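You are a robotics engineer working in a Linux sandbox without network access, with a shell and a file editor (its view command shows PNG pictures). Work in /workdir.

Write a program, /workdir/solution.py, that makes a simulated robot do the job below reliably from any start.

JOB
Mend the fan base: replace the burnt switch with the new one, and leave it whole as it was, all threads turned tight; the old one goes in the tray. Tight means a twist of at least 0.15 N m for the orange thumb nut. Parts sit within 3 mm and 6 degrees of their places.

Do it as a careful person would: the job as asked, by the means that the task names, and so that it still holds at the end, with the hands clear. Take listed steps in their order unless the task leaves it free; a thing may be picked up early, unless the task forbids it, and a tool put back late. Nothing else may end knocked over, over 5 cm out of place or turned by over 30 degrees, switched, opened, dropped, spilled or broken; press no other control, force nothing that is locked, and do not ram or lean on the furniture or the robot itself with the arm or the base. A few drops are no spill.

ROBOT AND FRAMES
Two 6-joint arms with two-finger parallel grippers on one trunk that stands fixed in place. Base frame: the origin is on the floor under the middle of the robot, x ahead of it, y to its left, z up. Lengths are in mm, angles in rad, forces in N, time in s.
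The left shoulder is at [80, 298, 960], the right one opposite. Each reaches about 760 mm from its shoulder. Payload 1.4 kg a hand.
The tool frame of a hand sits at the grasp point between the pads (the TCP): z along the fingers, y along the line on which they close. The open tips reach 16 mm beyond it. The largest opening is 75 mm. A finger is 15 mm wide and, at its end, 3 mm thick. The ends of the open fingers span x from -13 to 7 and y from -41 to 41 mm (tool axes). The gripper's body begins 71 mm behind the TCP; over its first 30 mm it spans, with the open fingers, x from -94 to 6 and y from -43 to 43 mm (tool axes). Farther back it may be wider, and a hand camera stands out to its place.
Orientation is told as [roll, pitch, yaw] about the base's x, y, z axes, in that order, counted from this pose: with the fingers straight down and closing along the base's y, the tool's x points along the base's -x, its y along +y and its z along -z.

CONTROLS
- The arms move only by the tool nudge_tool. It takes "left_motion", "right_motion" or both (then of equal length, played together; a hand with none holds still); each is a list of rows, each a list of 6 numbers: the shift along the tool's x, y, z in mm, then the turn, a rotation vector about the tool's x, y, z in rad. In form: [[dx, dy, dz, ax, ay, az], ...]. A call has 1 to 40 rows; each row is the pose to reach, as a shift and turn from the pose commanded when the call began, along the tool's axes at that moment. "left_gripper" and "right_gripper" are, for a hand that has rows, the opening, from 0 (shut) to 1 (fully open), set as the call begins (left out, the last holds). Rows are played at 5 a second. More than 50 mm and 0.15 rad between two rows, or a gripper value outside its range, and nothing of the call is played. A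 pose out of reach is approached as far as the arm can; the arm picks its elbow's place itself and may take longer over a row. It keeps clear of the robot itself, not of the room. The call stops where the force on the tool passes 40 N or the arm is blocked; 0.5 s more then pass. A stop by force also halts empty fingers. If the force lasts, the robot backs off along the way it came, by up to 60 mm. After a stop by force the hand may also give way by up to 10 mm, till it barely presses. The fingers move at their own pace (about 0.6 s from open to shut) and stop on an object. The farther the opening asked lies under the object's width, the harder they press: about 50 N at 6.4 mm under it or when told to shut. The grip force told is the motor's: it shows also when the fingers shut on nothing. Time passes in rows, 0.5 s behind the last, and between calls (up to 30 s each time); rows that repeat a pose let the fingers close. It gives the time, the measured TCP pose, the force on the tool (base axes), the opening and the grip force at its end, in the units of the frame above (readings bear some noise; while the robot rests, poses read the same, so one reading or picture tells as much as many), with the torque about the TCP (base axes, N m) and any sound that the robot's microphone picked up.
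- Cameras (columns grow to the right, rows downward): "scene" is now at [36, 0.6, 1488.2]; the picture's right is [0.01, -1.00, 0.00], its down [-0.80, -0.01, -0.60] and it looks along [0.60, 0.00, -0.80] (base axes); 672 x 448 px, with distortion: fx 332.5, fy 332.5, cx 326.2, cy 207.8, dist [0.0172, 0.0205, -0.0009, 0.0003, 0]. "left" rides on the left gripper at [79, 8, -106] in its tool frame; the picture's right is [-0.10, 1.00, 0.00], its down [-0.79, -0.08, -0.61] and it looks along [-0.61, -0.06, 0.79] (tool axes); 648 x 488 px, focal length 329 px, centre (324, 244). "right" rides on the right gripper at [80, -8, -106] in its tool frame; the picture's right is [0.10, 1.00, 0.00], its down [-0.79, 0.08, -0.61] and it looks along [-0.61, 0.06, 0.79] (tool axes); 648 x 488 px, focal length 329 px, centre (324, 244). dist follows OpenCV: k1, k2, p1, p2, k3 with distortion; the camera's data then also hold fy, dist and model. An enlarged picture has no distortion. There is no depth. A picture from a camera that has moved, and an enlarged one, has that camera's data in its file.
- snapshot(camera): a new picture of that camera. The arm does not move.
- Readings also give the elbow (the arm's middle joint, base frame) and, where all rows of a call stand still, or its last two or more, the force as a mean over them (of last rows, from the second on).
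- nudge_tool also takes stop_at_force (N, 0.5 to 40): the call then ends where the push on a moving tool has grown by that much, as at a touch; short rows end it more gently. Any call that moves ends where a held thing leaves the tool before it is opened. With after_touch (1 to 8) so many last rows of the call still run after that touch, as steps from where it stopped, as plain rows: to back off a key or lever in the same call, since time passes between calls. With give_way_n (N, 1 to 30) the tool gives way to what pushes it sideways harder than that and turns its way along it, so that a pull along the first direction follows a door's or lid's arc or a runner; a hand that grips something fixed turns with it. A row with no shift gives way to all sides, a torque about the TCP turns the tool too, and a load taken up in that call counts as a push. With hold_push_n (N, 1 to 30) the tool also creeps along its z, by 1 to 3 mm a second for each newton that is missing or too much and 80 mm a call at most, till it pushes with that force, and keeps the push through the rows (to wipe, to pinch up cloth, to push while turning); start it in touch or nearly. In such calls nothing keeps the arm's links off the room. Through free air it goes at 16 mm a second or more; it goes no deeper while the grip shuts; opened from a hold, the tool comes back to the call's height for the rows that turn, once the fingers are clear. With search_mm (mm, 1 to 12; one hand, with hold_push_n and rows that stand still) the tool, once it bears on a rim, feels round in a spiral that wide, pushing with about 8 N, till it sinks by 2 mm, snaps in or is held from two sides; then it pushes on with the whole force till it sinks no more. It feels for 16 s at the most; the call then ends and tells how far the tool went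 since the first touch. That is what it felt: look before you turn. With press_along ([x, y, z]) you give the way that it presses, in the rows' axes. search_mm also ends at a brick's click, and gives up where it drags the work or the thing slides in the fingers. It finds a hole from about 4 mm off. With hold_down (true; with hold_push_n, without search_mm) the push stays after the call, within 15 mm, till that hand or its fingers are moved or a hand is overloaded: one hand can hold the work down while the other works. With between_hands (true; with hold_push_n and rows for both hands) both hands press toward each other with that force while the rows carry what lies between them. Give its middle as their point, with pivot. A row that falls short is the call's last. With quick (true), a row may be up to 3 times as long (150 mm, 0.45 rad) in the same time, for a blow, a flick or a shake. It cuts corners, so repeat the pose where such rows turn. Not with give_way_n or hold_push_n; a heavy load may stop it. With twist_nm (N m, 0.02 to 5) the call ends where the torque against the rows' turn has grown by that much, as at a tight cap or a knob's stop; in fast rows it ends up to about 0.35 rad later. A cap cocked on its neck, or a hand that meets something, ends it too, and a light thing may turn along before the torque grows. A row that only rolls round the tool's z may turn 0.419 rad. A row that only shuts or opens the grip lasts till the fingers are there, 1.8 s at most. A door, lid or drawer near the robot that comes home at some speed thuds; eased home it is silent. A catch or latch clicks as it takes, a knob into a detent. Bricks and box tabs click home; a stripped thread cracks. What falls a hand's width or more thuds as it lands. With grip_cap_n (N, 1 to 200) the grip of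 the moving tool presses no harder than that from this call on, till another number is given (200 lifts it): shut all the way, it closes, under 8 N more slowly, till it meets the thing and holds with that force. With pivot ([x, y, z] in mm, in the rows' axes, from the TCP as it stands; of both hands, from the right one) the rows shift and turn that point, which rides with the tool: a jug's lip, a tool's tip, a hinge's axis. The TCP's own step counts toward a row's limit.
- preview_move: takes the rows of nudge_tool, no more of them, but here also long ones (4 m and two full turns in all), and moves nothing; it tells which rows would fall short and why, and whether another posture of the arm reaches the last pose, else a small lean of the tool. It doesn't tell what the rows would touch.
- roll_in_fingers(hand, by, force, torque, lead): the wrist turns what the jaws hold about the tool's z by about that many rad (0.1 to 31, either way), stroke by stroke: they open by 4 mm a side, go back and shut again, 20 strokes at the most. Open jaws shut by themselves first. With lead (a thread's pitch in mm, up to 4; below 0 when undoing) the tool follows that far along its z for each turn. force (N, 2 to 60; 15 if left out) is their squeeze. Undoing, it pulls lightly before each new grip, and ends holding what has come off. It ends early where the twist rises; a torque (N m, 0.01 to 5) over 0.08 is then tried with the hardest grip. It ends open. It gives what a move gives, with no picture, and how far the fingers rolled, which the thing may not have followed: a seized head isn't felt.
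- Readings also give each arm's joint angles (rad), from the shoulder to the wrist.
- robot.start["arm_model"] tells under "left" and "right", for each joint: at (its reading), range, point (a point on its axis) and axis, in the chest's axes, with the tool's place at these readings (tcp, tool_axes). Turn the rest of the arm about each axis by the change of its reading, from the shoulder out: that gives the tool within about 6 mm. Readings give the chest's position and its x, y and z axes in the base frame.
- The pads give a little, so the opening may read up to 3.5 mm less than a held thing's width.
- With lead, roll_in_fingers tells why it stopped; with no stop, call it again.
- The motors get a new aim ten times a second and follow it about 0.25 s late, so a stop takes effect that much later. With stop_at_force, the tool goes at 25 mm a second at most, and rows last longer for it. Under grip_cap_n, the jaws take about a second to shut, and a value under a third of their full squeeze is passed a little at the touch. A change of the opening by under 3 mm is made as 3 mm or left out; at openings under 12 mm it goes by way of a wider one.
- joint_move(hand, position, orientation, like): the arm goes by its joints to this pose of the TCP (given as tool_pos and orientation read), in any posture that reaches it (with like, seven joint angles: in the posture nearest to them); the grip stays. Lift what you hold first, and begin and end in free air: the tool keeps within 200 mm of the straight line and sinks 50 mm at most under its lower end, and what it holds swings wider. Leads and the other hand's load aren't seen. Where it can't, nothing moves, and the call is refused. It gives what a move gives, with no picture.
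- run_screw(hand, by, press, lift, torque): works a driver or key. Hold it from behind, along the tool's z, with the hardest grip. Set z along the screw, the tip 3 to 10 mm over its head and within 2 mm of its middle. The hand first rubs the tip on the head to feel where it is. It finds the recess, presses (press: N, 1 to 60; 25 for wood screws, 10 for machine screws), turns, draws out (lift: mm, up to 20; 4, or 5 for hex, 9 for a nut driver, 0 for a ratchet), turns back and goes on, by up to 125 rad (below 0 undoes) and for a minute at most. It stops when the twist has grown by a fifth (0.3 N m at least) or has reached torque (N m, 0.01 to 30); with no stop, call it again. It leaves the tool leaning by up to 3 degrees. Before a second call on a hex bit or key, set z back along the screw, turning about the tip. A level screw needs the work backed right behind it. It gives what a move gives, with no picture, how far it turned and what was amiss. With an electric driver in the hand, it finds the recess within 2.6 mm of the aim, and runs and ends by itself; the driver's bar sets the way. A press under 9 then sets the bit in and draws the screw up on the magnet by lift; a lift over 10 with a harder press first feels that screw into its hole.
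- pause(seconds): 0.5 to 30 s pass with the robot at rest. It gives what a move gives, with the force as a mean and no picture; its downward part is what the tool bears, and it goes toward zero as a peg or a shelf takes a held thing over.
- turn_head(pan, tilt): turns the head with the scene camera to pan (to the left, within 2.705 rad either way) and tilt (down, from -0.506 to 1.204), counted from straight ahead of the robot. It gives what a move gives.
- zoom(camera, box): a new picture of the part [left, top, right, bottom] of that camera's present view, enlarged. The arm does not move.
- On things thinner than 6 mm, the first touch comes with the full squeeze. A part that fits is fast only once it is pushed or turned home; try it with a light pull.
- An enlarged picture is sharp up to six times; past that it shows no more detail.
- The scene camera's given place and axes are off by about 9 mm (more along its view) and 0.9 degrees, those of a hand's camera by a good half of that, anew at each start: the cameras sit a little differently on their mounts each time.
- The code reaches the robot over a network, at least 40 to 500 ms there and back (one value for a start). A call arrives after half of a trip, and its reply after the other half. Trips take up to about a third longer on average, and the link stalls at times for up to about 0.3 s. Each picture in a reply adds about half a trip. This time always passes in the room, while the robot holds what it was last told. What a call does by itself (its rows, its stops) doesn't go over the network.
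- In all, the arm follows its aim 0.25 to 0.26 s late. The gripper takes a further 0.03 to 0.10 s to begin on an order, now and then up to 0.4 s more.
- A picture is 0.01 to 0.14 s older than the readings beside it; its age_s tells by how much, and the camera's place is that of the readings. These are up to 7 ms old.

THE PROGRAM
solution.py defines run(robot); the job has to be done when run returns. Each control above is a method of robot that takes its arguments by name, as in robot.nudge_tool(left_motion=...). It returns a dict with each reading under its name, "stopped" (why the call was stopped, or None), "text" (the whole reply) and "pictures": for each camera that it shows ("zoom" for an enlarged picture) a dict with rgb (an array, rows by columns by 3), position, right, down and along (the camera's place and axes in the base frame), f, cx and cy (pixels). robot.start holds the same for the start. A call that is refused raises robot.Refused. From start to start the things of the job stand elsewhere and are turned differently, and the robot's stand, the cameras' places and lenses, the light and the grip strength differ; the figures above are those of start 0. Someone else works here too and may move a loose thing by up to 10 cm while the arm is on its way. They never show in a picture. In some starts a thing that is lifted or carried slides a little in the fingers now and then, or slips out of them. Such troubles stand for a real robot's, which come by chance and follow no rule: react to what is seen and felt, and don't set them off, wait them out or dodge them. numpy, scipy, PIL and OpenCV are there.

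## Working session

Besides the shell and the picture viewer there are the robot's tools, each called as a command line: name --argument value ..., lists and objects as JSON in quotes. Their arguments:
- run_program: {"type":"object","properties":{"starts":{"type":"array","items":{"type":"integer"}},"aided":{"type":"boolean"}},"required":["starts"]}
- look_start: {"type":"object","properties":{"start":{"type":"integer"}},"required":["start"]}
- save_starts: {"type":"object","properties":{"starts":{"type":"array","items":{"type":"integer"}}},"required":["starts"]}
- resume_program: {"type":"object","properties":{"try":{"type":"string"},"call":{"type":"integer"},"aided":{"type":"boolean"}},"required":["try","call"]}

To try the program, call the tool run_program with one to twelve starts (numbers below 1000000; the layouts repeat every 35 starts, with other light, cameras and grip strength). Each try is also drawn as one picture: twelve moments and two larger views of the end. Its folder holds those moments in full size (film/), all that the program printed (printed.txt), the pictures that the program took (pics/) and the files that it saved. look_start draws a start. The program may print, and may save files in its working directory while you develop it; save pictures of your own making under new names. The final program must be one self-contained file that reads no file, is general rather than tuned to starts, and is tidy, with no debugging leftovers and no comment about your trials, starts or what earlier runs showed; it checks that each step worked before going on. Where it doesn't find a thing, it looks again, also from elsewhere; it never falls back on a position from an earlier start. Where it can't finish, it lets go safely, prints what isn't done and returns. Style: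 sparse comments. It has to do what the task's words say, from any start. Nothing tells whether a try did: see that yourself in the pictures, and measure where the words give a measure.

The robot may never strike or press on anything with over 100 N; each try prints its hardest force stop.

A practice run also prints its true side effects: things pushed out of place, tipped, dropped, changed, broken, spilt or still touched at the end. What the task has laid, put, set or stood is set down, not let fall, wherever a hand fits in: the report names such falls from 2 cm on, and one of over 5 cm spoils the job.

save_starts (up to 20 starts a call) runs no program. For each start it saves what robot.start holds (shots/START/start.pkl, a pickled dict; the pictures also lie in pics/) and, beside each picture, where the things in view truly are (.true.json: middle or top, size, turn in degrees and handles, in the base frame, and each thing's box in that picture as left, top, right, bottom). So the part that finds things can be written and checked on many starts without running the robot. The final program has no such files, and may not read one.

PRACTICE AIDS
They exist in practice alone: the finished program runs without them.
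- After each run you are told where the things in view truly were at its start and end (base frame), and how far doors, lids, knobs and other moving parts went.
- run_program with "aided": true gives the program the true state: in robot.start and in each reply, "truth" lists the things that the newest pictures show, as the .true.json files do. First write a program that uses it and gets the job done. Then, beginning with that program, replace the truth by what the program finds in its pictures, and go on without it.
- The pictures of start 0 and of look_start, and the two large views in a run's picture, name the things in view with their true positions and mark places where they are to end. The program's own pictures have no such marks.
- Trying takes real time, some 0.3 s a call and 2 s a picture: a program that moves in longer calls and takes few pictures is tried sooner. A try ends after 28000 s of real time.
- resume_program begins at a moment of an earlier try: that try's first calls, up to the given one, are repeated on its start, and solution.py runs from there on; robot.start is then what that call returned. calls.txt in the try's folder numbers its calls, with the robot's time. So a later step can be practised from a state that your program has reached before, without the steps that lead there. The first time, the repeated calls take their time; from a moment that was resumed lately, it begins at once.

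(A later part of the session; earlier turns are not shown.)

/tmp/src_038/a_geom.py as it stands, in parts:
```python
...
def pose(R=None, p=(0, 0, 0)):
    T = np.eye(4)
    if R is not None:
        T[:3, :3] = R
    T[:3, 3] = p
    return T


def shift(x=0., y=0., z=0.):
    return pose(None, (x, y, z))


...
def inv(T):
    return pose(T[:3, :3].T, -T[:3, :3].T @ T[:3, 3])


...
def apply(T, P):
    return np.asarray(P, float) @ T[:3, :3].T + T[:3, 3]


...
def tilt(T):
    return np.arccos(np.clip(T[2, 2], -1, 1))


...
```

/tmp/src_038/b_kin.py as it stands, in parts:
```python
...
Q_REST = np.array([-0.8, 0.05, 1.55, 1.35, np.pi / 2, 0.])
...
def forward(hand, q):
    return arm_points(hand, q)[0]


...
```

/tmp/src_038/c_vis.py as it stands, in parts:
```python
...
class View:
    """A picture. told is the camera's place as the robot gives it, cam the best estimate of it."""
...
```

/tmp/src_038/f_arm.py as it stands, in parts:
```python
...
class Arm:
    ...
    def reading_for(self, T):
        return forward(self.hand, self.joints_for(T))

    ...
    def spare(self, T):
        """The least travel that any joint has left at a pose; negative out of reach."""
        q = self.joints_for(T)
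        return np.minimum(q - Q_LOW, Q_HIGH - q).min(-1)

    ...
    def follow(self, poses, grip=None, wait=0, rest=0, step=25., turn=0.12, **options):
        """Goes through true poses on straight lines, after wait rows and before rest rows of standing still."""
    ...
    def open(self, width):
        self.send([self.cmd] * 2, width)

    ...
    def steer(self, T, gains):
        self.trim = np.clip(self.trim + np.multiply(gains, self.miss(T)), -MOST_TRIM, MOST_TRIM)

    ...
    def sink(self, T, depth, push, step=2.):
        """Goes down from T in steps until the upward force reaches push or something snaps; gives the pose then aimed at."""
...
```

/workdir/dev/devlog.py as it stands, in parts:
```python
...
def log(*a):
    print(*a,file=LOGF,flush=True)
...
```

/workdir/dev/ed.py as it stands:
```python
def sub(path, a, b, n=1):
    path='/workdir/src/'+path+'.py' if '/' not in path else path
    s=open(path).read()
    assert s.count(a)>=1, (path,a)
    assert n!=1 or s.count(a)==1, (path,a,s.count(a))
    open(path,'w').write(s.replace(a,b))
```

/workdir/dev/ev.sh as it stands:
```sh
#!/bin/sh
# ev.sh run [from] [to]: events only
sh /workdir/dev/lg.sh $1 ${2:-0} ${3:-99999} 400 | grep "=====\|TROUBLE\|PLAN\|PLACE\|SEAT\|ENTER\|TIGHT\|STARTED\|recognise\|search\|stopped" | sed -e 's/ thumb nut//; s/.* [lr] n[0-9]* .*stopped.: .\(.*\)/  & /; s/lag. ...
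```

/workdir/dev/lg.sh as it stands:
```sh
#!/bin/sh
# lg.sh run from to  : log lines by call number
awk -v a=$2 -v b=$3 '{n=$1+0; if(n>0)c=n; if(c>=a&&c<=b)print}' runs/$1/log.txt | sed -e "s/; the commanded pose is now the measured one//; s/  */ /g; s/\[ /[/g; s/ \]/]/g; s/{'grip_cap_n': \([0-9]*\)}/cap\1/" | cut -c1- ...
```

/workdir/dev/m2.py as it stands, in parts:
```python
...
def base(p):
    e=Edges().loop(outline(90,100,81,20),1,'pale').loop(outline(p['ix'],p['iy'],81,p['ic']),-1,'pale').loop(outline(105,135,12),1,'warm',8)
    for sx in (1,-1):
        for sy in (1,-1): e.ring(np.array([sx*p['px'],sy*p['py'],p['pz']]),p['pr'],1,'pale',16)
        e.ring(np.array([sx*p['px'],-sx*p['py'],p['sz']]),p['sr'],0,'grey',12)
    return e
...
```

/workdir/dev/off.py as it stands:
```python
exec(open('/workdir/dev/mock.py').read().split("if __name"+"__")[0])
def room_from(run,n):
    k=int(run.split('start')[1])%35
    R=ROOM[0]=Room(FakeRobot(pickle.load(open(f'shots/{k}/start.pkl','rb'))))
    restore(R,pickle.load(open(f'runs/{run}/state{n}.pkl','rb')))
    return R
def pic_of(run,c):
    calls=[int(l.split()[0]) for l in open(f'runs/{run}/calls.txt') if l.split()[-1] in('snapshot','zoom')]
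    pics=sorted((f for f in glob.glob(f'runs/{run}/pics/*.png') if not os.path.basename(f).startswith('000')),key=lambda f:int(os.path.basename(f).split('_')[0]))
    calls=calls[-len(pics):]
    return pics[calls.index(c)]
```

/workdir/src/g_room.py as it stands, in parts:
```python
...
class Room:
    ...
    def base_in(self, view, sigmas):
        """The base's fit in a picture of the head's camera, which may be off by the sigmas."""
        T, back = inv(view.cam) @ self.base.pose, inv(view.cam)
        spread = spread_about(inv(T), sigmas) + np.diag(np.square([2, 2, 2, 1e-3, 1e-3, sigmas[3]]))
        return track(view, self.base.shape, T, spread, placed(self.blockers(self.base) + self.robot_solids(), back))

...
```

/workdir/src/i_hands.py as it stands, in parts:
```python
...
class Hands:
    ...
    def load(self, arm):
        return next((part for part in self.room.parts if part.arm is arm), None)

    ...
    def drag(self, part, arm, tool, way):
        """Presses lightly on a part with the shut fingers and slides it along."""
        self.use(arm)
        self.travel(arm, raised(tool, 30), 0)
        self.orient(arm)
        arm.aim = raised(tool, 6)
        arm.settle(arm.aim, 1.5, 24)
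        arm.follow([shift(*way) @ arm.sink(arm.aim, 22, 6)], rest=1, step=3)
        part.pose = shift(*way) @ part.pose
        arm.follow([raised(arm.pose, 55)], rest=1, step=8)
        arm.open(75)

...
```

```bash
cd /workdir; sh dev/lg.sh 039_start64 476 540 150; sh dev/ev.sh 039_start64 540
```

```text
 477 sight fan base 0.84 373 change [0.2 -0.2 2.2] [-0.02 -0. 0.3]
 478 recognise new switch 0.76 0.78 [-58.5 -41.1 26.7] tilt 90.5 yaw 31.3 TRUE [-52. -40. 30.] t90 err [1.1 -1.9 -3.3]
 479 923 l n23 g0 [-53.9 -39.5 86.1] lag [-0.2 3.2 1.7] [0.3 -0.2 -0.7] F [0.1 -0.6 1.3] M [0.03 -0.02 -0.02] w 0.0 
 480 sight fan base 0.83 258 change [-0.8 0.1 0.4] [-0.06 -0.08 -0.24]
 481 924 l n2 [-53.1 -40.5 84.8] lag [0.6 2.2 0.4] [0.3 -0.1 -0.5] F [-1.8 0.7 0.2] M [-0.01 0.03 -0.01] w 0.0 
 482 925 l n1 [-54.5 -42.1 77.5] lag [-0.3 2.2 1.2] [0.4 0.1 -0.5] F [-0.4 0.1 0.] M [0.07 0.01 0.] w 0.0 
 483 926 l n1 [-53.6 -42.1 69.2] lag [0. 2.6 1.6] [0.4 0. -0.5] F [-0.4 -0.5 0.6] M [-0.01 0.02 -0.02] w 0.0 
 484 927 l n1 [-53.8 -42.3 61.5] lag [-0. 2.9 2.5] [0.3 -0.1 -0.4] F [-0.2 0.6 0.9] M [0.03 -0.01 0.02] w 0.0 
 485 928 l n1 [-53.8 -43.2 58.5] lag [-0.1 2. 1.5] [0.3 -0.3 -0.5] F [0.5 0.8 1.2] M [0.01 -0.01 -0.02] w 0.0 
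 486 929 l n1 [-54. -42.7 56.8] lag [-0.4 2.2 1.8] [0.3 -0.3 -0.5] F [-0.2 0.9 4.] M [0.03 0. 0.] w 0.0 
 487 930 l n1 [-54. -42.8 56.5] lag [-0.5 2.1 3.5] [0.2 -0.2 -0.5] F [-1. 1.8 5.2] M [0.03 -0.07 -0.06] w 0.0 
 488 931 l n1 [-54.2 -43.1 55.6] lag [-0.7 1.8 4.6] [0.1 -0.1 -0.5] F [-1.2 3.9 8.8] M [0.11 -0.07 0.] w 0.0 
 489 934 l n13 [-48.3 -10.4 51.5] lag [-2.1 -0.4 0.5] [-0.1 0.7 0.4] F [0.8 -0.9 0.] M [-0.04 0.02 0.02] w 0.0 
 490 936 l n8 [-48. -12.6 102.5] lag [0.1 -0. -2.7] [-0.1 -0.1 -0.3] F [0.7 0.1 -1.6] M [-0.02 -0.03 0.02] w 0.0 
 491 938 l n2 g75 [-48.5 -12.7 103.5] lag [-0.4 -0.1 -1.7] [-0.1 -0.1 -0.3] F [1.6 -0. -1.] M [-0.02 -0.02 0.01] w 74.5 
 492 sight fan base 0.82 263 change [1.5 1.4 -0.7] [-0.09 -0.04 0.27]
 493 recognise new switch 0.73 0.74 [-58.9 -37.7 27.7] tilt 90.6 yaw 27.7 TRUE [-52. -39. 30.] t90 err [0.7 0.1 -2.4]
 494 950 l n9 g0 [-56. -44.6 86.7] lag [-0.8 -0.4 2.] [-0.1 0.3 -0.4] F [-0.5 1.1 1.] M [-0.03 0.05 0.01] w 0.0 
 495 sight fan base 0.81 275 change [-2. -1.8 0.6] [-0.1 0.01 -0.27]
 496 952 l n2 [-56.1 -44.6 86.] lag [-1. -0.4 1.4] [-0.1 0.4 -0.4] F [-2. 0.6 -0.1] M [-0.01 0.02 -0.03] w 0.0 
 497 953 l n1 [-54.9 -44.8 80.5] lag [-0.5 -0.9 3.8] [-0.2 0.3 -0.3] F [-0.1 -0.1 2.4] M [0. 0.01 -0.01] w 0.0 
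 498 954 l n1 [-56.1 -42.9 68.8] lag [-1.6 0.6 2.8] [-0.1 0.5 -0.2] F [-0.1 -1.1 1.1] M [0.01 0.04 -0.04] w 0.0 
 499 955 l n1 [-55. -44.6 60.8] lag [-1.1 -0.2 2.8] [-0.2 0.4 -0.3] F [-0.9 -0.4 1.] M [-0.02 0.05 -0.01] w 0.0 
 500 956 l n1 [-54.4 -45.1 58.8] lag [-0.5 -0.7 2.8] [-0.2 0.3 -0.3] F [-1. 0.5 1.2] M [0.01 0.02 0.] w 0.0 
 501 957 l n1 [-55.9 -44.8 56.9] lag [-1.6 -0.8 2.9] [-0.2 0.4 -0.3] F [1. -0.4 1.9] M [0.02 0.05 -0.01] w 0.0 
 502 958 l n1 [-55.1 -43.7 55.7] lag [-1.3 -0. 3.7] [-0.2 0.3 -0.2] F [-0.9 0.8 4.] M [0.06 -0.03 0.] w 0.0 
 503 959 l n1 [-55.6 -44.2 55.] lag [-1.8 -0.3 5.] [-0.3 0.4 -0.2] F [0.4 0.6 9.1] M [0.06 0. 0.] w 0.0 
 504 962 l n13 [-48. -11.3 51.8] lag [-1.5 -2.3 1.9] [-0.3 0.6 0.2] F [1.2 -0.8 0.1] M [0.02 0.02 -0.01] w 0.0 
 505 964 l n8 [-47.9 -11.1 103.] lag [-1.2 0. -1.1] [0.1 -0.2 0.] F [0.2 -0.5 -0.8] M [-0.02 -0.05 -0.03] w 0.0 
 506 966 l n2 g75 [-48.2 -11. 103.5] lag [-1.5 0.1 -0.6] [0.1 -0.1 0.] F [-0.6 0.2 -1.] M [-0.02 -0.03 0.] w 74.5 
 507 sight fan base 0.84 305 change [0.5 0.4 -0.6] [-0.04 -0. 0.08]
 508 recognise new switch 0.67 0.91 [-55.9 -37.1 28.] tilt 89.4 yaw 26.4 TRUE [-49. -38. 30.] t90 err [0.7 -0.4 -2.1]
 509 976 l n9 g0 [-54. -45.2 87.5] lag [-1.7 -1.4 2.8] [-0.2 0.2 -0.6] F [-0.5 0.4 0.6] M [-0.03 0. -0.02] w 1.0 
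 510 sight fan base 0.81 284 change [0.9 1.4 0.4] [-0.03 -0.05 0.23]
 511 978 l n2 [-53.5 -45.1 86.9] lag [-1.2 -1.3 2.2] [-0.3 0.1 -0.4] F [-1.3 1.7 0.7] M [-0.02 0.03 -0.02] w 1.0 
 512 979 l n1 [-54. -43.7 78.4] lag [-2.6 -0.8 1.8] [-0.1 0.3 -0.3] F [-0.1 -0.5 0.8] M [-0.02 0.03 -0.01] w 1.0 
 513 980 l n1 [-52.6 -43.9 69.3] lag [-2.4 -0.8 1.8] [-0.2 0.2 -0.2] F [0.1 0.4 0.2] M [0.02 0.01 0.01] w 1.0 
 514 981 l n1 [-52.4 -44.5 61.2] lag [-2.4 -1.5 2.1] [-0.2 0.3 -0.3] F [1.4 0.8 0.7] M [0.02 0.02 0.01] w 1.0 
 515 982 l n1 [-50.9 -44.3 59.2] lag [-0.9 -1.3 2.1] [-0.2 0.2 -0.1] F [-0.5 0. 1.] M [0. 0.03 -0.04] w 1.0 
 516 982 l n1 [-52.2 -43.8 57.4] lag [-1.5 -1. 2.3] [-0.2 0.2 -0.2] F [0.1 0.3 1.3] M [-0.03 0.02 0.02] w 1.0 
 517 984 l n1 [-51.2 -43.5 55.7] lag [-0.5 -0.7 2.6] [-0.3 0.1 -0.1] F [-0.5 -0.3 1.] M [0.03 -0.01 0.] w 0.0 
 518 985 l n1 [-51.2 -43.4 55.3] lag [0.1 -0.4 4.2] [-0.3 0.2 0.] F [0.1 0.1 8.2] M [0.02 -0.01 -0.03] w 0.0 
 519 988 l n11 [-51. -28.8 55.6] lag [0.1 -13.8 4.4] [-4.1 0.5 0.6] F [-0.7 -3.1 5.9] M [-0.02 0.04 0.01] w 0.0 
 520 990 l n9 [-49.7 -26.3 105.8] lag [0.2 1.6 -3.2] [0.6 -0.1 -0.1] F [1. 0.2 -0.5] M [-0.02 -0.08 0.] w 0.0 
 521 992 l n2 g75 [-49.6 -26.3 106.9] lag [0.3 1.6 -2.1] [0.4 -0.1 -0.] F [0.5 -0.1 -0.9] M [0.02 0. 0.03] w 74.9 
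 522 sight fan base 0.84 274 change [-0.7 -0.8 -0.3] [0.03 0.08 -0.15]
 523 recognise new switch 0.67 0.83 [-54.5 -29.2 28.] tilt 89.3 yaw 28.3 TRUE [-47. -30. 30.] t90 err [0. -0.2 -2.1]
 524 1003 l n12 g0 [-49.8 -35.7 86.8] lag [0.6 0.7 2.2] [-0.2 0.4 0.7] F [0.1 0. 0.5] M [-0.02 0. 0.] w 0.0 
 525 sight fan base 0.74 277 change [-0.6 -0.9 -0.1] [0.06 -0.11 -0.08]
 526 1004 l n2 [-50. -36.7 86.3] lag [0.4 -0.3 1.6] [-0.1 0.1 0.5] F [0.1 -0.4 0.2] M [0.02 0.02 0.03] w 0.0 
 527 1005 l n1 [-50.9 -36.5 79.5] lag [-0.1 -0.3 2.9] [-0.1 0.2 0.5] F [-0.8 -0.4 0.5] M [-0.01 0.05 0.] w 0.0 
 528 1006 l n1 [-51.8 -35.9 69.8] lag [-1.4 0.2 3.2] [-0. 0.3 0.5] F [-0.6 0.4 0.4] M [-0.01 0.02 0.01] w 0.0 
 529 1007 l n1 [-51.8 -36.7 61.4] lag [-2.3 -0.2 3.5] [-0.1 0.2 0.4] F [0. 0.4 -0.1] M [0. -0.01 0.04] w 0.0 
 530 1008 l n1 [-51.1 -37.3 58.6] lag [-1.6 -0.8 2.7] [-0.1 0.2 0.4] F [-2.2 1.5 1.2] M [-0.03 0.04 0.02] w 0.0 
 531 1009 l n1 [-50. -37. 57.] lag [-0.9 -0.9 3.1] [-0.1 0.1 0.5] F [-0.2 0.5 0.9] M [0.01 0. 0.04] w 0.0 
 532 1010 l n1 [-49.7 -36.9 55.4] lag [-0.4 -1.1 3.5] [-0.1 0.1 0.5] F [-2.5 0.8 1.8] M [0. -0.08 0.04] w 0.0 
 533 1011 l n1 [-50.1 -37. 55.] lag [-0.4 -1.5 5.1] [-0.5 0.3 0.4] F [2.5 -1.3 10.2] M [0.05 -0.03 0.02] w 0.0 
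 534 1013 l n8 [-49.8 -25.2 54.7] lag [-0.2 -10.7 4.8] [-2.9 0.4 0.9] F [1.4 -2.8 6.1] M [-0.02 -0.05 0.03] w 0.0 
 535 1016 l n9 [-48.6 -22.6 104.3] lag [0.4 1.8 -2.7] [0.6 -0. -0.1] F [-1. -0.5 -0.8] M [-0.01 -0.09 -0.01] w 0.0 
 536 1017 l n2 g75 [-49.5 -22.3 105.4] lag [-0.5 2.1 -1.6] [0.6 -0. -0.1] F [2.1 -1. -0.7] M [0.06 0. -0.05] w 74.5 
 537 sight fan base 0.88 297 change [0.6 1.2 -0.8] [0.13 0.06 0.12]
 538 recognise new switch 0.66 0.89 [-54. -18.1 27.] tilt 89.9 yaw 29.0 TRUE [-48. -19. 30.] t90 err [1.6 -0.1 -3.1]
 538 PLAN new switch from [-55.4 -18.7 30.7] tilt 90.0 yaw 29.5 left width 23.3 37.3 roll 0 lean -10 cost 13.99 stops
 539 1027 l n8 g37 [-52.8 -20.3 82.4] lag [0.1 2.3 1.9] [0.5 -0.1 0.5] F [-0.3 0.1 1.7] M [0.07 0.04 0.06] w 37.4 
 540 sight fan base 0.87 320 change [0.2 -1.3 0.9] [-0.24 -0.18 -0.12]
 566 PLACE new switch [-68.4 477.5 7.4] tilt 90.0 yaw -38.1 False
 584 PLAN new switch from [-69.2 477.9 8.2] tilt 90.0 yaw -44.6 left width 34.0 48.0 roll 0 lean 50 cost 5.23 stops
 604 PLACE new switch [-72.1 466. 7.1] tilt 5.0 yaw 44.4 False
 623 PLAN new switch from [-69.1 463.7 7.1] tilt 0.0 yaw 44.6 left width 16.0 30.0 roll 0 lean 10 cost 0.24 
 644 PLACE new switch [0. -4. 39.] tilt 0.0 yaw -90.0 True
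 674 ENTER new switch [-0. -3.9 38.6] tilt 0.0 yaw -89.7 -0.38013942047984983
 683 SEAT new switch True 0.0
```

```bash
cd /workdir; python - <<'EOF'
exec(open('/workdir/dev/ed.py').read())
sub('i_hands',"""        arm.follow([shift(*way) @ arm.sink(arm.aim, 22, 6)], rest=1, step=3)
""","""        end = shift(*way) @ arm.sink(arm.aim, 22, 6)
        for _ in range(2):
            arm.follow([end], rest=1, step=3)
            arm.steer(end, [1, 1, 0, 0, 0, 0])
""")
EOF
sh dev/ev.sh 038_start60 700 1100; sh dev/lg.sh 038_start40 280 300 170
```

```text
 706 SEAT battery True 0.0
===== 8 put the cover back
 706 PLAN cover from [-108.7 266.3 4.] tilt 0.0 yaw -150.7 left width 37 59 roll 0 lean -10 cost 0.27 
 727 PLACE cover [0. 0. 80.] tilt 0.0 yaw 0.0 True
 746 FELT [2.9, 0.3, -23.9] stopped in row 4 (left hand): it sank and bears again, or is held from two sides
 748 ENTER cover [0.7 -0.8 93.7] tilt 4.0 yaw 0.1 13.74252271417015
 773 FELT [0.6, -1.5, -24.5] stopped in row 4 (left hand): it sank and bears again, or is held from two sides
 775 ENTER cover [-0.5 -3.7 92.9] tilt 1.0 yaw -0.0 12.85160259807185
 806 ENTER cover [1.6 3.6 88.] tilt 3.0 yaw 2.4 7.97275919982917
 857 ENTER cover [0. 1.8 90.2] tilt 3.2 yaw 2.7 10.182927172263817
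 906 ENTER cover [0.4 3.8 87.3] tilt 3.3 yaw 2.4 7.336969601432202
 958 ENTER cover [4.6 4.1 91.9] tilt 0.2 yaw 4.7 11.939574092283578
 959 PLACE cover [-110.8 286.7 5.1] tilt 20.0 yaw 29.6 False
 973 TROUBLE the cover does not go into its seat
 977 PLAN cover from [-109.1 281.2 4.] tilt 0.0 yaw 29.6 left width 37 59 roll 0 lean -10 cost 0.25 
 998 PLACE cover [0. 0. 80.] tilt 0.0 yaw 0.0 True
1023 FELT [0.6, 3.4, -24.2] stopped in row 4 (left hand): it sank and bears again, or is held from two sides
1025 ENTER cover [-0.4 0.9 94.] tilt 2.9 yaw 0.2 13.956715961154941
1043 FELT [1.6, 4.8, -24.3] stopped in row 4 (left hand): it sank and bears again, or is held from two sides
1045 ENTER cover [-0.7 2.2 93.9] tilt 3.6 yaw -0.0 13.915596122077659
1076 FELT [0.9, 2.1, -6.4] stopped in row 4 (left hand): it sank and bears again, or is held from two sides
1078 ENTER cover [2.2 4.8 88.1] tilt 4.4 yaw 2.5 8.067295429739488
 280 589 r n2 g30 [29.8 -241. 33.5] lag [0.4 -2.1 -1.2] [-0.2 0. -0.2] F [0.1 -0.2 -0.7] M [0. -0.01 0.04] w 30.0 
 281 591 r n4 [30.2 -240.1 57.1] lag [0.1 -1.8 -1.7] [-0.1 -0.2 0.2] F [-0.3 -0.1 -1.2] M [0.05 -0.03 0.04] w 30.0 
 282 sight fan base 1.0 28 change [0.1 -0.3 -0.] [0.04 0.02 -0.15]
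 283 sight burnt switch 0.77 102 change [0.6 1.4 -1.1] [-0.04 -0.22 0.12]
 283 likeness 0.57
 283 LOCATED burnt switch [29.5 -242. 11.7] tilt 0.3 yaw -68.7
CHECKPOINT 6 call 283
===== 6 fit the new switch
 283 PLAN new switch from [-45.1 -250.9 8.2] tilt 90.0 yaw -102.0 right width 28.654669442277303 37.3 roll 10 lean -5 cost 23.69 stops
 284 600 r n19 g37 [-45.8 -247.3 59.4] lag [-1.2 -2.8 1.3] [-0.3 0.2 0.7] F [0.9 -0.9 0.7] M [-0.01 0.01 0.06] w 37.2 
 285 sight fan base 1.0 28 change [1.2 -0.5 -0.1] [-0.14 -0.28 0.01]
 286 SHELF 0.29 -2.8
 286 sight new switch 0.67 124 change [0.9 -1.4 -0.1] [0.12 -0.14 -0.4]
 286 likeness 0.69
 286 LOCATED new switch [-46.6 -250.6 8.2] tilt 90.0 yaw -101.6
 287 602 r n2 [-47.1 -247.3 45.8] lag [-1.3 -3.1 0.8] [-0.4 -0.1 0.5] F [0. -1.6 1.7] M [-0.01 0.02 0.06] w 37.2 
 288 602 r n1 [-47.4 -246.3 42.7] lag [-1.7 -4.3 0.7] [-0.4 0. 0.6] F [-0.5 -1. 0.7] M [-0.05 0. 0.] w 37.2 
 289 603 r n1 [-47.9 -244.9 39.5] lag [-1.7 -4.3 0.9] [-0.5 0.2 0.7] F [-1.2 -1. 1.3] M [-0.03 0.01 0.03] w 37.2 
 290 604 r n1 [-47.5 -243.4 36.3] lag [-0.4 -4.1 1.1] [-0.4 0. 0.6] F [-0.3 -0.8 0.2] M [-0.02 0.02 0.02] w 37.2 
 291 605 r n1 [-48.2 -243.4 35.8] lag [0. -3.6 0.8] [-0.5 -0.1 0.7] F [1.1 -0.8 0.5] M [-0.03 0.03 0.04] w 37.2 
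 292 sight fan base 0.9 9 change [-0.5 -0.2 -0.1] [0.01 0.12 -0.07]
 293 SHELF 0.25 -1.1
 293 sight new switch 0.66 120 change [-0. -1.1 0.1] [0.11 -0.24 -0.14]
 293 likeness 0.66
 293 LOCATED new switch [-47.1 -249.8 8.2] tilt 90.0 yaw -101.4
 294 607 r n2 [-48.4 -242.8 35.3] lag [0.1 -4. 0.3] [-0.4 -0.1 0.5] F [-0.4 -1.4 0.3] M [-0.02 0.01 0.05] w 37.2 
 295 607 r n1 [-48.8 -243.5 31.2] lag [-0.1 -4.1 0.6] [-0.5 -0. 0.5] F [0. -0.3 1.7] M [-0.03 0. -0.01] w 37.2 
 296 608 r n1 [-49.7 -242.8 27.3] lag [-0.2 -3. 0.9] [-0.6 0. 0.5] F [0.3 -1. 0.1] M [-0.02 -0.01 0.03] w 37.2 
 297 609 r n1 [-49.8 -243.6 22.8] lag [-0.9 -2.8 1.] [-0.5 0.1 0.3] F [-0.5 -0.3 1.2] M [0. 0.02 0.02] w 37.2 
 298 610 r n1 [-49.4 -243.6 22.3] lag [-1. -2.7 0.6] [-0.5 0.1 0.2] F [-1.4 0.7 3.3] M [0.01 -0.06 -0.01] w 37.2 
 299 611 r n2 g0 [-48.1 -242.6 21.6] lag [0.6 -3. 0.] [-0.4 -0.1 -0.] F [-0.2 0.2 1.7] M [0. -0.04 -0.02] w 22.3 cap40 
 299 TROUBLE the fingers missed the new switch
 300 612 r n2 g32 [-48.5 -242.4 21.6] lag [0.5 -2.5 0.] [-0.4 -0.1 0.1] F [0.6 0.3 3.2] M [-0.04 0.02 0.04] w 32.1 
```

```bash
cd /workdir; sh dev/lg.sh 038_start60 726 810 190 | cut -c1-175; sh dev/ev.sh 038_start60 1078 1250
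```

```text
 726 1087 l n7 [-109.6 266.5 80.6] lag [0.2 -1.5 -5.] [-0.8 -0.1 -0.1] F [0.7 -0.5 -3.9] M [0.01 -0.01 -0.01] w 36.7 
 727 measure cover 0.72 103 change [-1.3 0.2 -0.4] [-0.1 -0.1 0.2] TRUE [-110. 265. 74.] t0 err [-0.3 1.7 0.9]
 727 likeness 0.04
 727 PLACE cover [0. 0. 80.] tilt 0.0 yaw 0.0 True
 728 1096 l n39 [-1.4 3.3 161.2] lag [-1.6 3.1 -0.7] [0.8 0.3 -0.6] F [-1.9 -0.1 -2.] M [0.06 0. -0.06] w 36.7 
 729 sight fan base 0.0 0 change [0. 0. 0.] [0. 0. 0.]
 730 measure cover 0.79 113 change [0.1 -0.2 -0.1] [-0.1 0.1 -0.1] TRUE [-4. 5. 154.] t1 err [1.9 -1.5 1.7]
 730 likeness 0.02
 731 above cover 0.76 182 [-1.9 8.2 135.9] tilt 1.3 yaw -0.6 was [-2.2 3.8 137.2] tilt 0.9 yaw -0.4 TRUE [-4. 5. 154.] t1 err [2.4 2.9 0.4]
 732 1097 l n2 [-2.8 2.2 151.] lag [-2.6 1.8 -5.] [0.9 0.8 -0.7] F [4.4 0.8 -1.5] M [0.01 0.05 -0.01] w 36.7 
 733 1098 l n1 [-0.5 1.9 149.8] lag [-2.2 2.6 -3.4] [1. 0.9 -0.5] F [0.7 -0.4 -2.3] M [0.05 0. 0.01] w 36.7 
 734 1099 l n1 [-0.6 0.5 147.3] lag [-2.5 2.3 -5.2] [0.9 0.7 -0.5] F [5. -0.1 -1.5] M [0. 0.03 -0.03] w 36.7 
 735 1100 l n1 [0.1 0.4 147.3] lag [-2. 2.3 -4.3] [0.8 0.6 -0.4] F [1.9 -0.1 -2.8] M [0.02 0.03 0.] w 36.7 
 736 sight fan base 0.0 0 change [0. 0. 0.] [0. -0. -0.]
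 737 measure cover 0.76 108 change [-0.1 0.2 -0.] [0.4 0.2 -0.1] TRUE [-3. -3. 141.] t0 err [2.5 3.2 0.6]
 737 likeness 0.04
 738 above cover 0.74 176 [-0.2 0.6 121.9] tilt 0.2 yaw -0.1 was [-0.4 0.3 123.1] tilt 0.4 yaw 0.3 TRUE [-3. -3. 141.] t0 err [2.8 3.5 -0.6]
 739 1101 l n1 [0.5 0. 145.1] lag [-1.6 2. -4.5] [0.8 0.6 -0.5] F [5. -0.2 -1.1] M [0.03 0.01 -0.01] w 36.7 
 740 1102 l n1 [0.1 -0.2 144.] lag [-1.7 1.6 -3.6] [0.8 0.6 -0.5] F [5.5 1.2 -0.6] M [0.01 0.04 -0.03] w 36.7 
 741 1103 l n1 [-0.5 -0.1 142.6] lag [-2.1 1.4 -3.] [0.8 0.6 -0.5] F [4. 1.7 0.7] M [0.09 -0.02 -0.01] w 36.7 
 742 1104 l n1 [-0.4 0.5 142.4] lag [-2.1 1.8 -1.2] [0.8 0.5 -0.5] F [2.7 0.2 1.4] M [0.07 -0.01 0.] w 36.7 
 743 1105 l n1 [-0.4 0.5 142.] lag [-2.1 1.7 0.4] [0.5 0.4 -0.4] F [3.9 1.2 4.6] M [0.15 -0.03 0.01] w 36.7 
 744 1106 l n1 [-0.4 0.9 141.5] lag [-2.1 2.1 1.9] [0.5 0.4 -0.4] F [-0.3 0.6 2.9] M [0.13 -0.06 0.02] w 36.7 
 745 1106 l n1 [-0.2 0.8 141.1] lag [-1.9 2. 3.4] [0.4 0.3 -0.3] F [2.5 0.1 8.4] M [0.51 -0.17 0.05] w 36.7 
 746 FELT [2.9, 0.3, -23.9] stopped in row 4 (left hand): it sank and bears again, or is held from two sides
 748 measure cover 0.79 105 change [0.2 0.2 0.3] [0.5 -3.4 -0.3] TRUE [0. -4. 113.] t4 err [1.6 4.2 -0.8]
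 748 likeness 0.11
 748 ENTER cover [0.7 -0.8 93.7] tilt 4.0 yaw 0.1 13.74252271417015
 749 1115 l n12 [-0.7 -0.6 161.9] lag [-2.6 0.4 -4.6] [0. 0.8 -0.5] F [4.3 0.5 -1.1] M [-0.05 0.02 -0.04] w 36.7 
 750 sight fan base 0.0 0 change [0. 0. -0.] [-0. 0. -0.]
 751 measure cover 0.79 104 change [-0. 0. -0.] [0. -0. 0.] TRUE [-4. -5. 156.] t1 err [2.1 4.2 0.5]
 751 likeness 0.01
 752 above cover 0.68 163 [-1.2 -1.4 138.] tilt 0.4 yaw -0.4 was [-1.9 -1. 138.] tilt 0.5 yaw -0.0 TRUE [-4. -5. 156.] t1 err [2.8 3.7 0.5]
 753 1117 l n2 [-1.1 0.2 156.4] lag [-3. 1.2 -4.4] [0.2 0.7 -0.4] F [4.7 0.3 -1.3] M [0.01 -0.01 -0.01] w 36.7 
 754 1117 l n1 [0.7 1.2 156.2] lag [-2. 1.8 -1.7] [0.2 0.4 -0.2] F [3. -0.2 -1.] M [-0.03 0.03 -0.04] w 36.7 
 755 1118 l n1 [-0.2 0.2 151.2] lag [-2.4 1.2 -1.6] [0.2 0.5 -0.4] F [1.1 -0.2 -0.6] M [0.01 -0.02 0.02] w 36.7 
 756 1119 l n1 [-0.6 0.6 147.7] lag [-2.9 1.3 -1.5] [0.2 0.5 -0.3] F [1.9 -0.3 -0.7] M [-0.01 0.03 -0.02] w 36.7 
 757 sight fan base 0.0 0 change [0. 0. 0.] [-0. 0. -0.]
 758 measure cover 0.79 104 change [-0. 0. -0.] [0.1 0. -0.4] TRUE [-4. -5. 143.] t0 err [3.2 5.2 -1.1]
 758 likeness 0.03
 759 above cover 0.62 148 [-0.5 -1.4 122.7] tilt 0.4 yaw 0.1 was [-0.7 0. 123.4] tilt 0.6 yaw 0.6 TRUE [-4. -5. 143.] t0 err [3.5 3.7 -1.8]
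 760 1121 l n2 [1.4 0.2 153.5] lag [-0.8 0.8 -4.7] [0.3 0.5 -0.2] F [1.1 0. -1.6] M [-0.01 -0.04 0.01] w 36.7 
 761 1122 l n1 [-0.9 0.6 150.8] lag [-2. 0.8 -4.3] [0.2 1. -0.1] F [4.9 0.5 -1.9] M [-0.02 0.01 -0.02] w 36.7 
 762 1122 l n1 [-0.5 0.8 150.4] lag [-2.2 0.9 -3.6] [0.3 0.7 -0.1] F [3.5 0.1 -2.1] M [-0.02 0.02 0.] w 36.7 
 763 1123 l n1 [0.6 0.4 149.5] lag [-1.3 0.6 -1.5] [0.3 0.5 -0.2] F [2.2 -0.8 -1.] M [-0.01 0.03 0.02] w 36.7 
 764 1124 l n1 [0.4 0.6 148.2] lag [-1. 0.6 -1.2] [0.3 0.5 -0.2] F [1.7 0.5 -0.4] M [0. 0.03 -0.03] w 36.7 
 765 sight fan base 0.0 0 change [0. 0. 0.] [0. -0. 0.]
 766 measure cover 0.77 103 change [-0. 0.1 -0.] [0.4 0.1 -0.3] TRUE [-4. -4. 143.] t0 err [3. 4. -1.1]
 766 likeness 0.03
 767 above cover 0.72 173 [-0.9 -0.2 123.6] tilt 0.3 yaw 0.2 was [-0.9 -0.2 123.4] tilt 0.6 yaw 0.7 TRUE [-4. -4. 143.] t0 err [3.1 3.9 -0.9]
 768 1126 l n1 [-0.8 0.6 145.2] lag [-2.1 0.6 -2.2] [0.3 0.7 -0.2] F [2.6 0. -1.7] M [-0.01 0.03 -0.02] w 36.7 
 769 1127 l n1 [0.1 0.9 144.8] lag [-1.5 0.8 -0.6] [0.3 0.5 -0.3] F [2. -0.7 -1.3] M [-0.01 0. 0.] w 36.7 
 770 1128 l n1 [0.5 0.8 144.] lag [-1.2 0.7 0.5] [0.3 0.4 -0.2] F [0.1 0.6 -0.9] M [0.02 0. 0.] w 36.7 
 771 1128 l n1 [0.5 0.9 143.] lag [-0.9 0.8 1.5] [0.3 0.4 -0.2] F [0.9 0.1 -0.6] M [-0.03 0.05 -0.01] w 36.7 
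 772 1129 l n1 [0.4 1.1 141.5] lag [-0.7 1.1 2.] [0.3 0.3 -0.2] F [2.1 -0.6 5.1] M [0.38 -0.09 0.07] w 36.7 
 773 FELT [0.6, -1.5, -24.5] stopped in row 4 (left hand): it sank and bears again, or is held from two sides
 775 measure cover 0.8 108 change [0.2 0.1 0.2] [0.5 -3.5 -0.3] TRUE [-3. -5. 113.] t1 err [2.6 1.7 -1.7]
 775 likeness 0.03
 775 ENTER cover [-0.5 -3.7 92.9] tilt 1.0 yaw -0.0 12.85160259807185
 776 1141 l n12 [-0.1 -0.1 160.7] lag [-1.2 -0.3 -3.7] [0.2 0.3 -0.4] F [-0.1 0.7 -2.3] M [-0.05 0.01 0.01] w 36.7 
 777 sight fan base 0.0 0 change [0. 0. 0.] [0. -0. -0.]
 778 measure cover 0.77 104 change [0. 0. 0.] [0. -0. 0.] TRUE [-4. -4. 155.] t0 err [3.4 3.4 -0.1]
 778 likeness -0.0
 779 above cover 0.68 164 [-0.5 -0.3 136.6] tilt 0.5 yaw -0.4 was [-0.5 -0.7 136.4] tilt 0.5 yaw 0.1 TRUE [-4. -4. 156.] t0 err [3.3 3.8 -0.9]
 780 1142 l n2 [-0.8 0.9 156.6] lag [-3.4 0.6 -2.] [0.3 0.4 -0.7] F [2.3 -0.2 -1.8] M [-0.03 0. -0.04] w 36.7 
 781 1143 l n1 [1.3 0.9 155.5] lag [-3. 0.5 -0.1] [0.3 0.1 -0.7] F [-2.7 -0.4 -2.] M [0. 0.01 -0.01] w 36.7 
 782 1144 l n1 [2.5 0.8 152.7] lag [-1.9 0.3 1.4] [0.3 -0.2 -0.6] F [-0.5 0.2 -0.3] M [0. 0.07 0.02] w 36.7 
 783 1145 l n1 [2. 1.1 148.4] lag [-1.7 0.5 1.6] [0.3 -0. -0.5] F [-0.6 -0.3 -1.3] M [-0.01 0.03 -0.02] w 36.7 
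 784 sight fan base 0.0 0 change [0. 0. 0.] [-0. -0. -0.]
 785 measure cover 0.78 105 change [-0. 0. -0.] [0.1 0.1 -0.5] TRUE [-2. -4. 143.] t0 err [3.4 4.1 -1.4]
 785 likeness 0.01
 786 above cover 0.7 169 [1.8 -0.1 123.6] tilt 0.5 yaw -0.2 was [1.6 0. 123.1] tilt 0.8 yaw 0.3 TRUE [-1. -4. 143.] t0 err [2.7 4. -0.9]
 787 1147 l n1 [1.8 1.6 144.6] lag [-1.8 0.9 -0.1] [0.4 0.3 -0.6] F [1.4 0.1 -0.6] M [-0.02 0.01 -0.07] w 36.7 
 788 1148 l n1 [1.7 1.6 142.2] lag [-1.7 1.1 -0.5] [0.4 0.3 -0.6] F [0.5 0.5 -0.7] M [0.01 0.04 -0.03] w 36.7 
 789 1149 l n1 [0.9 1.1 139.3] lag [-2.4 0.9 -1.4] [0.4 0.3 -0.5] F [1.2 -0.4 -0.7] M [-0.01 0.04 -0.02] w 36.7 
 790 1150 l n1 [1.5 1.8 138.2] lag [-2. 1.5 -0.5] [0.4 0.1 -0.4] F [-3.3 0.6 -1.8] M [0. 0.01 -0.02] w 36.7 
 791 1150 l n1 [1.8 1.6 137.2] lag [-1.6 1.7 0.5] [0.4 0.1 -0.4] F [0. 0.3 0.2] M [-0.02 0.05 0.] w 36.7 
 792 1151 l n1 [0.9 1.1 134.3] lag [-2.3 1.4 -0.4] [0.4 0.2 -0.6] F [1.2 -0.4 -0.7] M [-0.01 0.03 0.] w 36.7 
 793 1152 l n1 [1.4 1. 132.2] lag [-2.1 1.3 -0.5] [0.4 0.2 -0.5] F [-3.3 -0.2 -1.7] M [-0.02 0. -0.05] w 36.7 
 794 1153 l n1 [2.1 0.8 131.9] lag [-1.3 1.1 1.2] [0.4 0.1 -0.5] F [1. -0.1 -0.4] M [0. 0. -0.03] w 36.7 
 795 1154 l n1 [1.7 1.3 130.1] lag [-1.7 1.5 1.4] [0.4 0.1 -0.5] F [0.3 0.6 -0.9] M [-0.04 -0.02 -0.02] w 36.7 
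 796 1154 l n1 [1.2 0.7 127.7] lag [-2. 1.1 1.] [0.4 0.1 -0.5] F [-0.8 -0.3 -0.2] M [0. 0. -0.03] w 36.7 
 797 1155 l n1 [1.6 0.8 125.4] lag [-1.7 1.1 0.7] [0.4 0.1 -0.5] F [0.1 1. -1.5] M [-0.03 0.03 -0.03] w 36.7 
 798 1156 l n1 [2. 1.1 123.6] lag [-1.1 1.1 0.9] [0.4 0.1 -0.4] F [-0.4 0.5 -1.6] M [-0.03 0.04 -0.01] w 36.7 
 799 1157 l n1 [0.9 1.2 120.5] lag [-1.9 1.2 -0.2] [0.4 0.1 -0.4] F [0.2 0.1 0.3] M [0. 0.02 -0.02] w 36.7 
 800 1158 l n1 [1.3 0.8 119.2] lag [-1.8 1. 0.5] [0.4 0.1 -0.4] F [-0.3 0.3 -1.5] M [0.01 -0.01 -0.03] w 36.7 
 801 1159 l n1 [1.5 0.6 117.6] lag [-1.6 0.6 0.9] [0.4 0.1 -0.5] F [0.6 0. 1.3] M [0.14 0.1 -0.06] w 36.7 
 802 1159 l n1 [1.5 0.5 117.5] lag [-1.6 0.3 2.7] [0.4 0.1 -0.4] F [1.6 0.1 3.8] M [0.35 0.26 -0.16] w 36.7 
 803 1160 l n1 [1.5 0.3 116.4] lag [-1.6 0.1 3.7] [0.2 0.1 -0.4] F [2.7 1.4 7.6] M [0.53 0.35 -0.19] w 36.7 
 804 FELT [0.8, 1.6, -4.8] None
 806 measure cover 0.71 99 change [0.7 0.1 0.5] [-0.2 -7.8 -0.5] TRUE [-1. -2. 107.] t3 err [2.9 4.6 -0.6]
 806 likeness 0.01
 806 ENTER cover [1.6 3.6 88.] tilt 3.0 yaw 2.4 7.97275919982917
 807 1181 l n13 [1.5 3.9 154.5] lag [-0.2 2.7 -7.3] [1.4 0.6 0.4] F [0.9 0. -2.5] M [0.01 0.01 0.01] w 36.7 
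 808 sight fan base 0.0 0 change [0. 0. 0.] [-0. -0. -0.]
 809 measure cover 0.76 107 change [0. 0. -0.] [0. -0. 0.] TRUE [-3. -2. 148.] t1 err [3.4 4.6 0.3]
 809 likeness -0.02
 810 above cover 0.76 184 [-0.3 1.6 128.9] tilt 1.0 yaw 0.2 was [0.4 2.8 129.8] tilt 0.7 yaw 0.9 TRUE [-3. -2. 148.] t1 err [2.9 3.3 -0.6]
1078 ENTER cover [2.2 4.8 88.1] tilt 4.4 yaw 2.5 8.067295429739488
1122 ENTER cover [-0.4 4.2 89.9] tilt 2.7 yaw 2.6 9.869521013881808
1161 ENTER cover [-0.2 1.5 90.2] tilt 3.1 yaw 3.8 10.166503067605277
1216 FELT [3.3, 6.6, -11.9] stopped in row 4 (left hand): it sank and bears again, or is held from two sides
1218 ENTER cover [2.8 6.9 84.1] tilt 0.8 yaw 0.5 4.075545982786593
1231 SEAT cover True 0.0
===== 9 screw on the near
1231 PLAN near from [-12.7 184.9 -0.5] tilt 0.0 yaw 103.6 left width 25.5 39.5 roll 0 lean 0 cost 0.19 
```

```bash
cd /workdir; cat > dev/t21.py <<'EOF'
exec(open('/workdir/dev/off.py').read())
import re
for run in sorted(glob.glob('runs/038_*')+glob.glob('runs/033_*')):
    run=run[5:]
    if not os.path.exists(f'runs/{run}/state9.pkl'): continue
    txt=open(f'runs/{run}/log.txt').read().split('===== 8')[1].split('===== 9')[0]
    m=re.findall(r'(\d+) +above cover.*\] tilt.*was \[(.*?)\].*err \[(.*?)\]',txt)[1]
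    c=int(m[0]); R=room_from(run,8); turns=sum('turn_head' in l for l in open(f'runs/{run}/calls.txt'))
    v=View(load(pic_of(run,c))); v.cam=v.told@R.head; cv=R.cover
    hand=re.findall(r'PLAN cover.* (left|right) ',txt)[0]
    for B in R.arms:
        B.cmd=B.reading=forward(B.hand,Q_REST)
        if B.hand==hand:
            T=R.base.pose@shift(*np.array(m[1].split(),float)); cv.arm=B
            G=max(cv.grips,key=lambda G:B.spare(T@G)-G[2,2]*3); cv.in_hand=inv(G); B.reading=B.reading_for(T@G)
    fit=R.base_in(v,[3,3,3,.008,.008,.008]); cam=R.base.pose@inv(fit.T); p=apply(R.base.pose,[0,0,125])
    d=apply(inv(R.base.pose)@cam@inv(v.cam),p)-[0,0,125]
    print(run,'turns',turns,'err',m[2],'fit',round(fit.share,2),fit.count,'-> err',(np.array(m[2].split(),float)+d).round(1),flush=True)
EOF
python dev/t21.py
```

```text
033_start36 turns 3 err  1.5 -2.3  0.4 fit 0.99 223 -> err [-0.3 -0.4  0. ]
033_start38 turns 7 err  1.9  0.8 -2.5 fit 1.0 258 -> err [ 1.4  0.6 -2.1]
033_start39 turns 2 err  0.1 -0.4 -0.1 fit 0.97 247 -> err [-0.1 -0.7  0.4]
033_start40 turns 2 err -4.  -7.5 13.1 fit 0.99 187 -> err [-4.1 -8.  13.7]
033_start43 turns 2 err  1.1  0.8 -1.  fit 0.98 259 -> err [ 0.5  0.8 -0.5]
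033_start44 turns 2 err  1.3  1.6 -2.5 fit 1.0 256 -> err [ 0.7  1.4 -1.5]
033_start45 turns 4 err -0.3  1.   0.1 fit 1.0 250 -> err [-0.9  1.1  1.1]
033_start46 turns 2 err  1.1  0.2 -3.3 fit 1.0 253 -> err [ 0.7  0.2 -1.5]
033_start47 turns 2 err  1.5  1.1 -1.8 fit 1.0 257 -> err [ 1.2  1.2 -1.1]
033_start48 turns 3 err  0.4 -1.1 -1.1 fit 0.94 243 -> err [ 0.6 -1.2 -0.8]
033_start49 turns 3 err  0.5  0.4 -0.9 fit 0.98 258 -> err [ 0.3  0.6 -0.5]
038_start40 turns 2 err -1.   1.1  1.  fit 0.98 247 -> err [-1.2  0.4  1.9]
038_start42 turns 2 err  0.2  0.5 -1.2 fit 0.96 246 -> err [-0.2  0.8 -0.3]
038_start51 turns 2 err  1.2  1.3 -0.2 fit 0.99 250 -> err [0.3 0.2 0.2]
038_start52 turns 3 err -2.4 -0.8 -0.1 fit 0.95 158 -> err [-2.1  0.3  2.3]
038_start53 turns 2 err -1.3  0.6  1.4 fit 1.0 195 -> err [-1.7  0.6  2.7]
038_start54 turns 2 err  0.8  0.8 -1.6 fit 0.98 246 -> err [ 0.5  0.7 -0.7]
038_start55 turns 3 err 0.8 0.4 0.1 fit 0.99 195 -> err [-0.1  0.4  0.4]
038_start56 turns 2 err  0.9  0.8 -2.1 fit 0.99 258 -> err [ 0.4  0.6 -1.2]
038_start60 turns 3 err  2.8  3.5 -0.6 fit 0.98 261 -> err [ 1.5  1.  -1.7]
038_start63 turns 2 err  0.2  1.1 -1.6 fit 1.0 256 -> err [-0.1  1.1 -0.9]
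```

```bash
cd /workdir; for f in runs/03[238]*/log.txt; do awk -v r=$(basename $(dirname $f)) '/===== 8/{s=1} /===== 9/{s=0} s&&/PLACE cover/{p=1} s&&p==1&&/measure cover/{m=$0; sub(/.*err/,"",m); p=2} s&&p==2&&/above cover/{a=$0; sub(/.*err/,"",a); p=3} s&&/FELT/{e=e" f"} s&&/ENTER cover/{e=e" "sprintf("%.1f",$NF)} END{if(e)print r,"arm err",m,"head err",a,"|",e}' $f; done
```

```text
032_start35 arm err  [ 0.5 -1.6  1.9] head err  [ 0.9  0.3 -0.5] |  -1.7
032_start37 arm err  [ 0.5 -2.4  3.2] head err  [-0.3  0.4  1.9] |  -1.2
032_start41 arm err  [0.3 0.8 1. ] head err  [ 0.1  0.9 -1.3] |  -3.6
032_start50 arm err  [ 0.2 -2.4  1.4] head err  [-0.5 -0.6  0.8] |  0.4
032_start57 arm err  [ 0.9 -1.3  0.3] head err  [-0.5 -0.1  0.4] |  -1.7
032_start58 arm err  [-3.9  2.8 -1.9] head err  [ 0.4  0.  -2. ] |  f -0.1
032_start59 arm err  [ 0.4 -1.3  0.5] head err  [-0.8 -0.7  1.2] |  0.1
032_start61 arm err  [ 0.5 -0.4 -2.9] head err  [ 0.7  0.8 -2.8] |  -3.1
033_start36 arm err  [ 1.6 -1.   0.4] head err  [ 1.7 -3.5  0.5] |  f 3.6
033_start38 arm err  [-0.4  1.4 -0.7] head err  [ 1.2  1.3 -1.5] |  f -0.6
033_start39 arm err  [ 0.9 -1.7  1.2] head err  [ 0.2  0.9 -0.3] |  -0.6
033_start40 arm err  [-3.   0.9 27.1] head err  [ 1.3 -3.2 28. ] |  f 16.2 -2.9
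033_start43 arm err  [0.5 0.7 2.5] head err  [ 0.3  1.1 -0. ] |  f -2.4
033_start44 arm err  [ 1.3 -0.4  0.5] head err  [ 1.2  0.5 -1.6] |  -3.0
033_start45 arm err  [-1.9  0.6  2.2] head err  [ 0.2 -0.3  0.2] |  -1.6
033_start46 arm err  [-1.8  2.  -0.5] head err  [-0.6  0.1 -2.4] |  -6.0
033_start47 arm err  [0.1 0.1 1.2] head err  [ 0.4  0.5 -0.7] |  -2.3
033_start48 arm err  [-0.6 -1.4  0.2] head err  [-0.1  1.2 -0.9] |  f 1.1
033_start49 arm err  [-1.  -2.1  1.4] head err  [ 0.2  0.3 -0. ] |  f 0.1
038_start40 arm err  [-2.8  3.4  0.9] head err  [-1.  -1.2  1.9] |  -1.6
038_start42 arm err  [-0.3 -0.7 -1.1] head err  [ 0.   0.3 -1.2] |  -1.8
038_start51 arm err  [-3.2  2.3 -0.5] head err  [1.5 2.1 0. ] |  -1.2
038_start52 arm err  [-0.7 -3.4  1.3] head err  [-2.7 -0.9  0.4] |  f 2.5
038_start53 arm err  [ 0.5 -1.   2.5] head err  [-1.8  0.1  1.8] |  4.7
038_start54 arm err  [-1.5  2.1  0.4] head err  [-0.1  1.1 -0.6] |  -2.1
038_start55 arm err  [ 1.  -0.2  2.2] head err  [ 0.6 -0.3  0.7] |  -1.2
038_start56 arm err  [ 0.3 -0.2 -0.2] head err  [ 0.2  0.4 -1.5] |  -2.5
038_start60 arm err  [3.  3.1 0.7] head err  [2.2 3.7 0. ] |  f 13.7 f 12.9 f 8.0 f 10.2 f 7.3 f 11.9 f 14.0 f 13.9 f 8.1 f 9.9 f 10.2 f 4.1
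038_start63 arm err  [-1.1 -3.3  0.1] head err  [ 0.3  0.1 -0.7] |  -1.8
```

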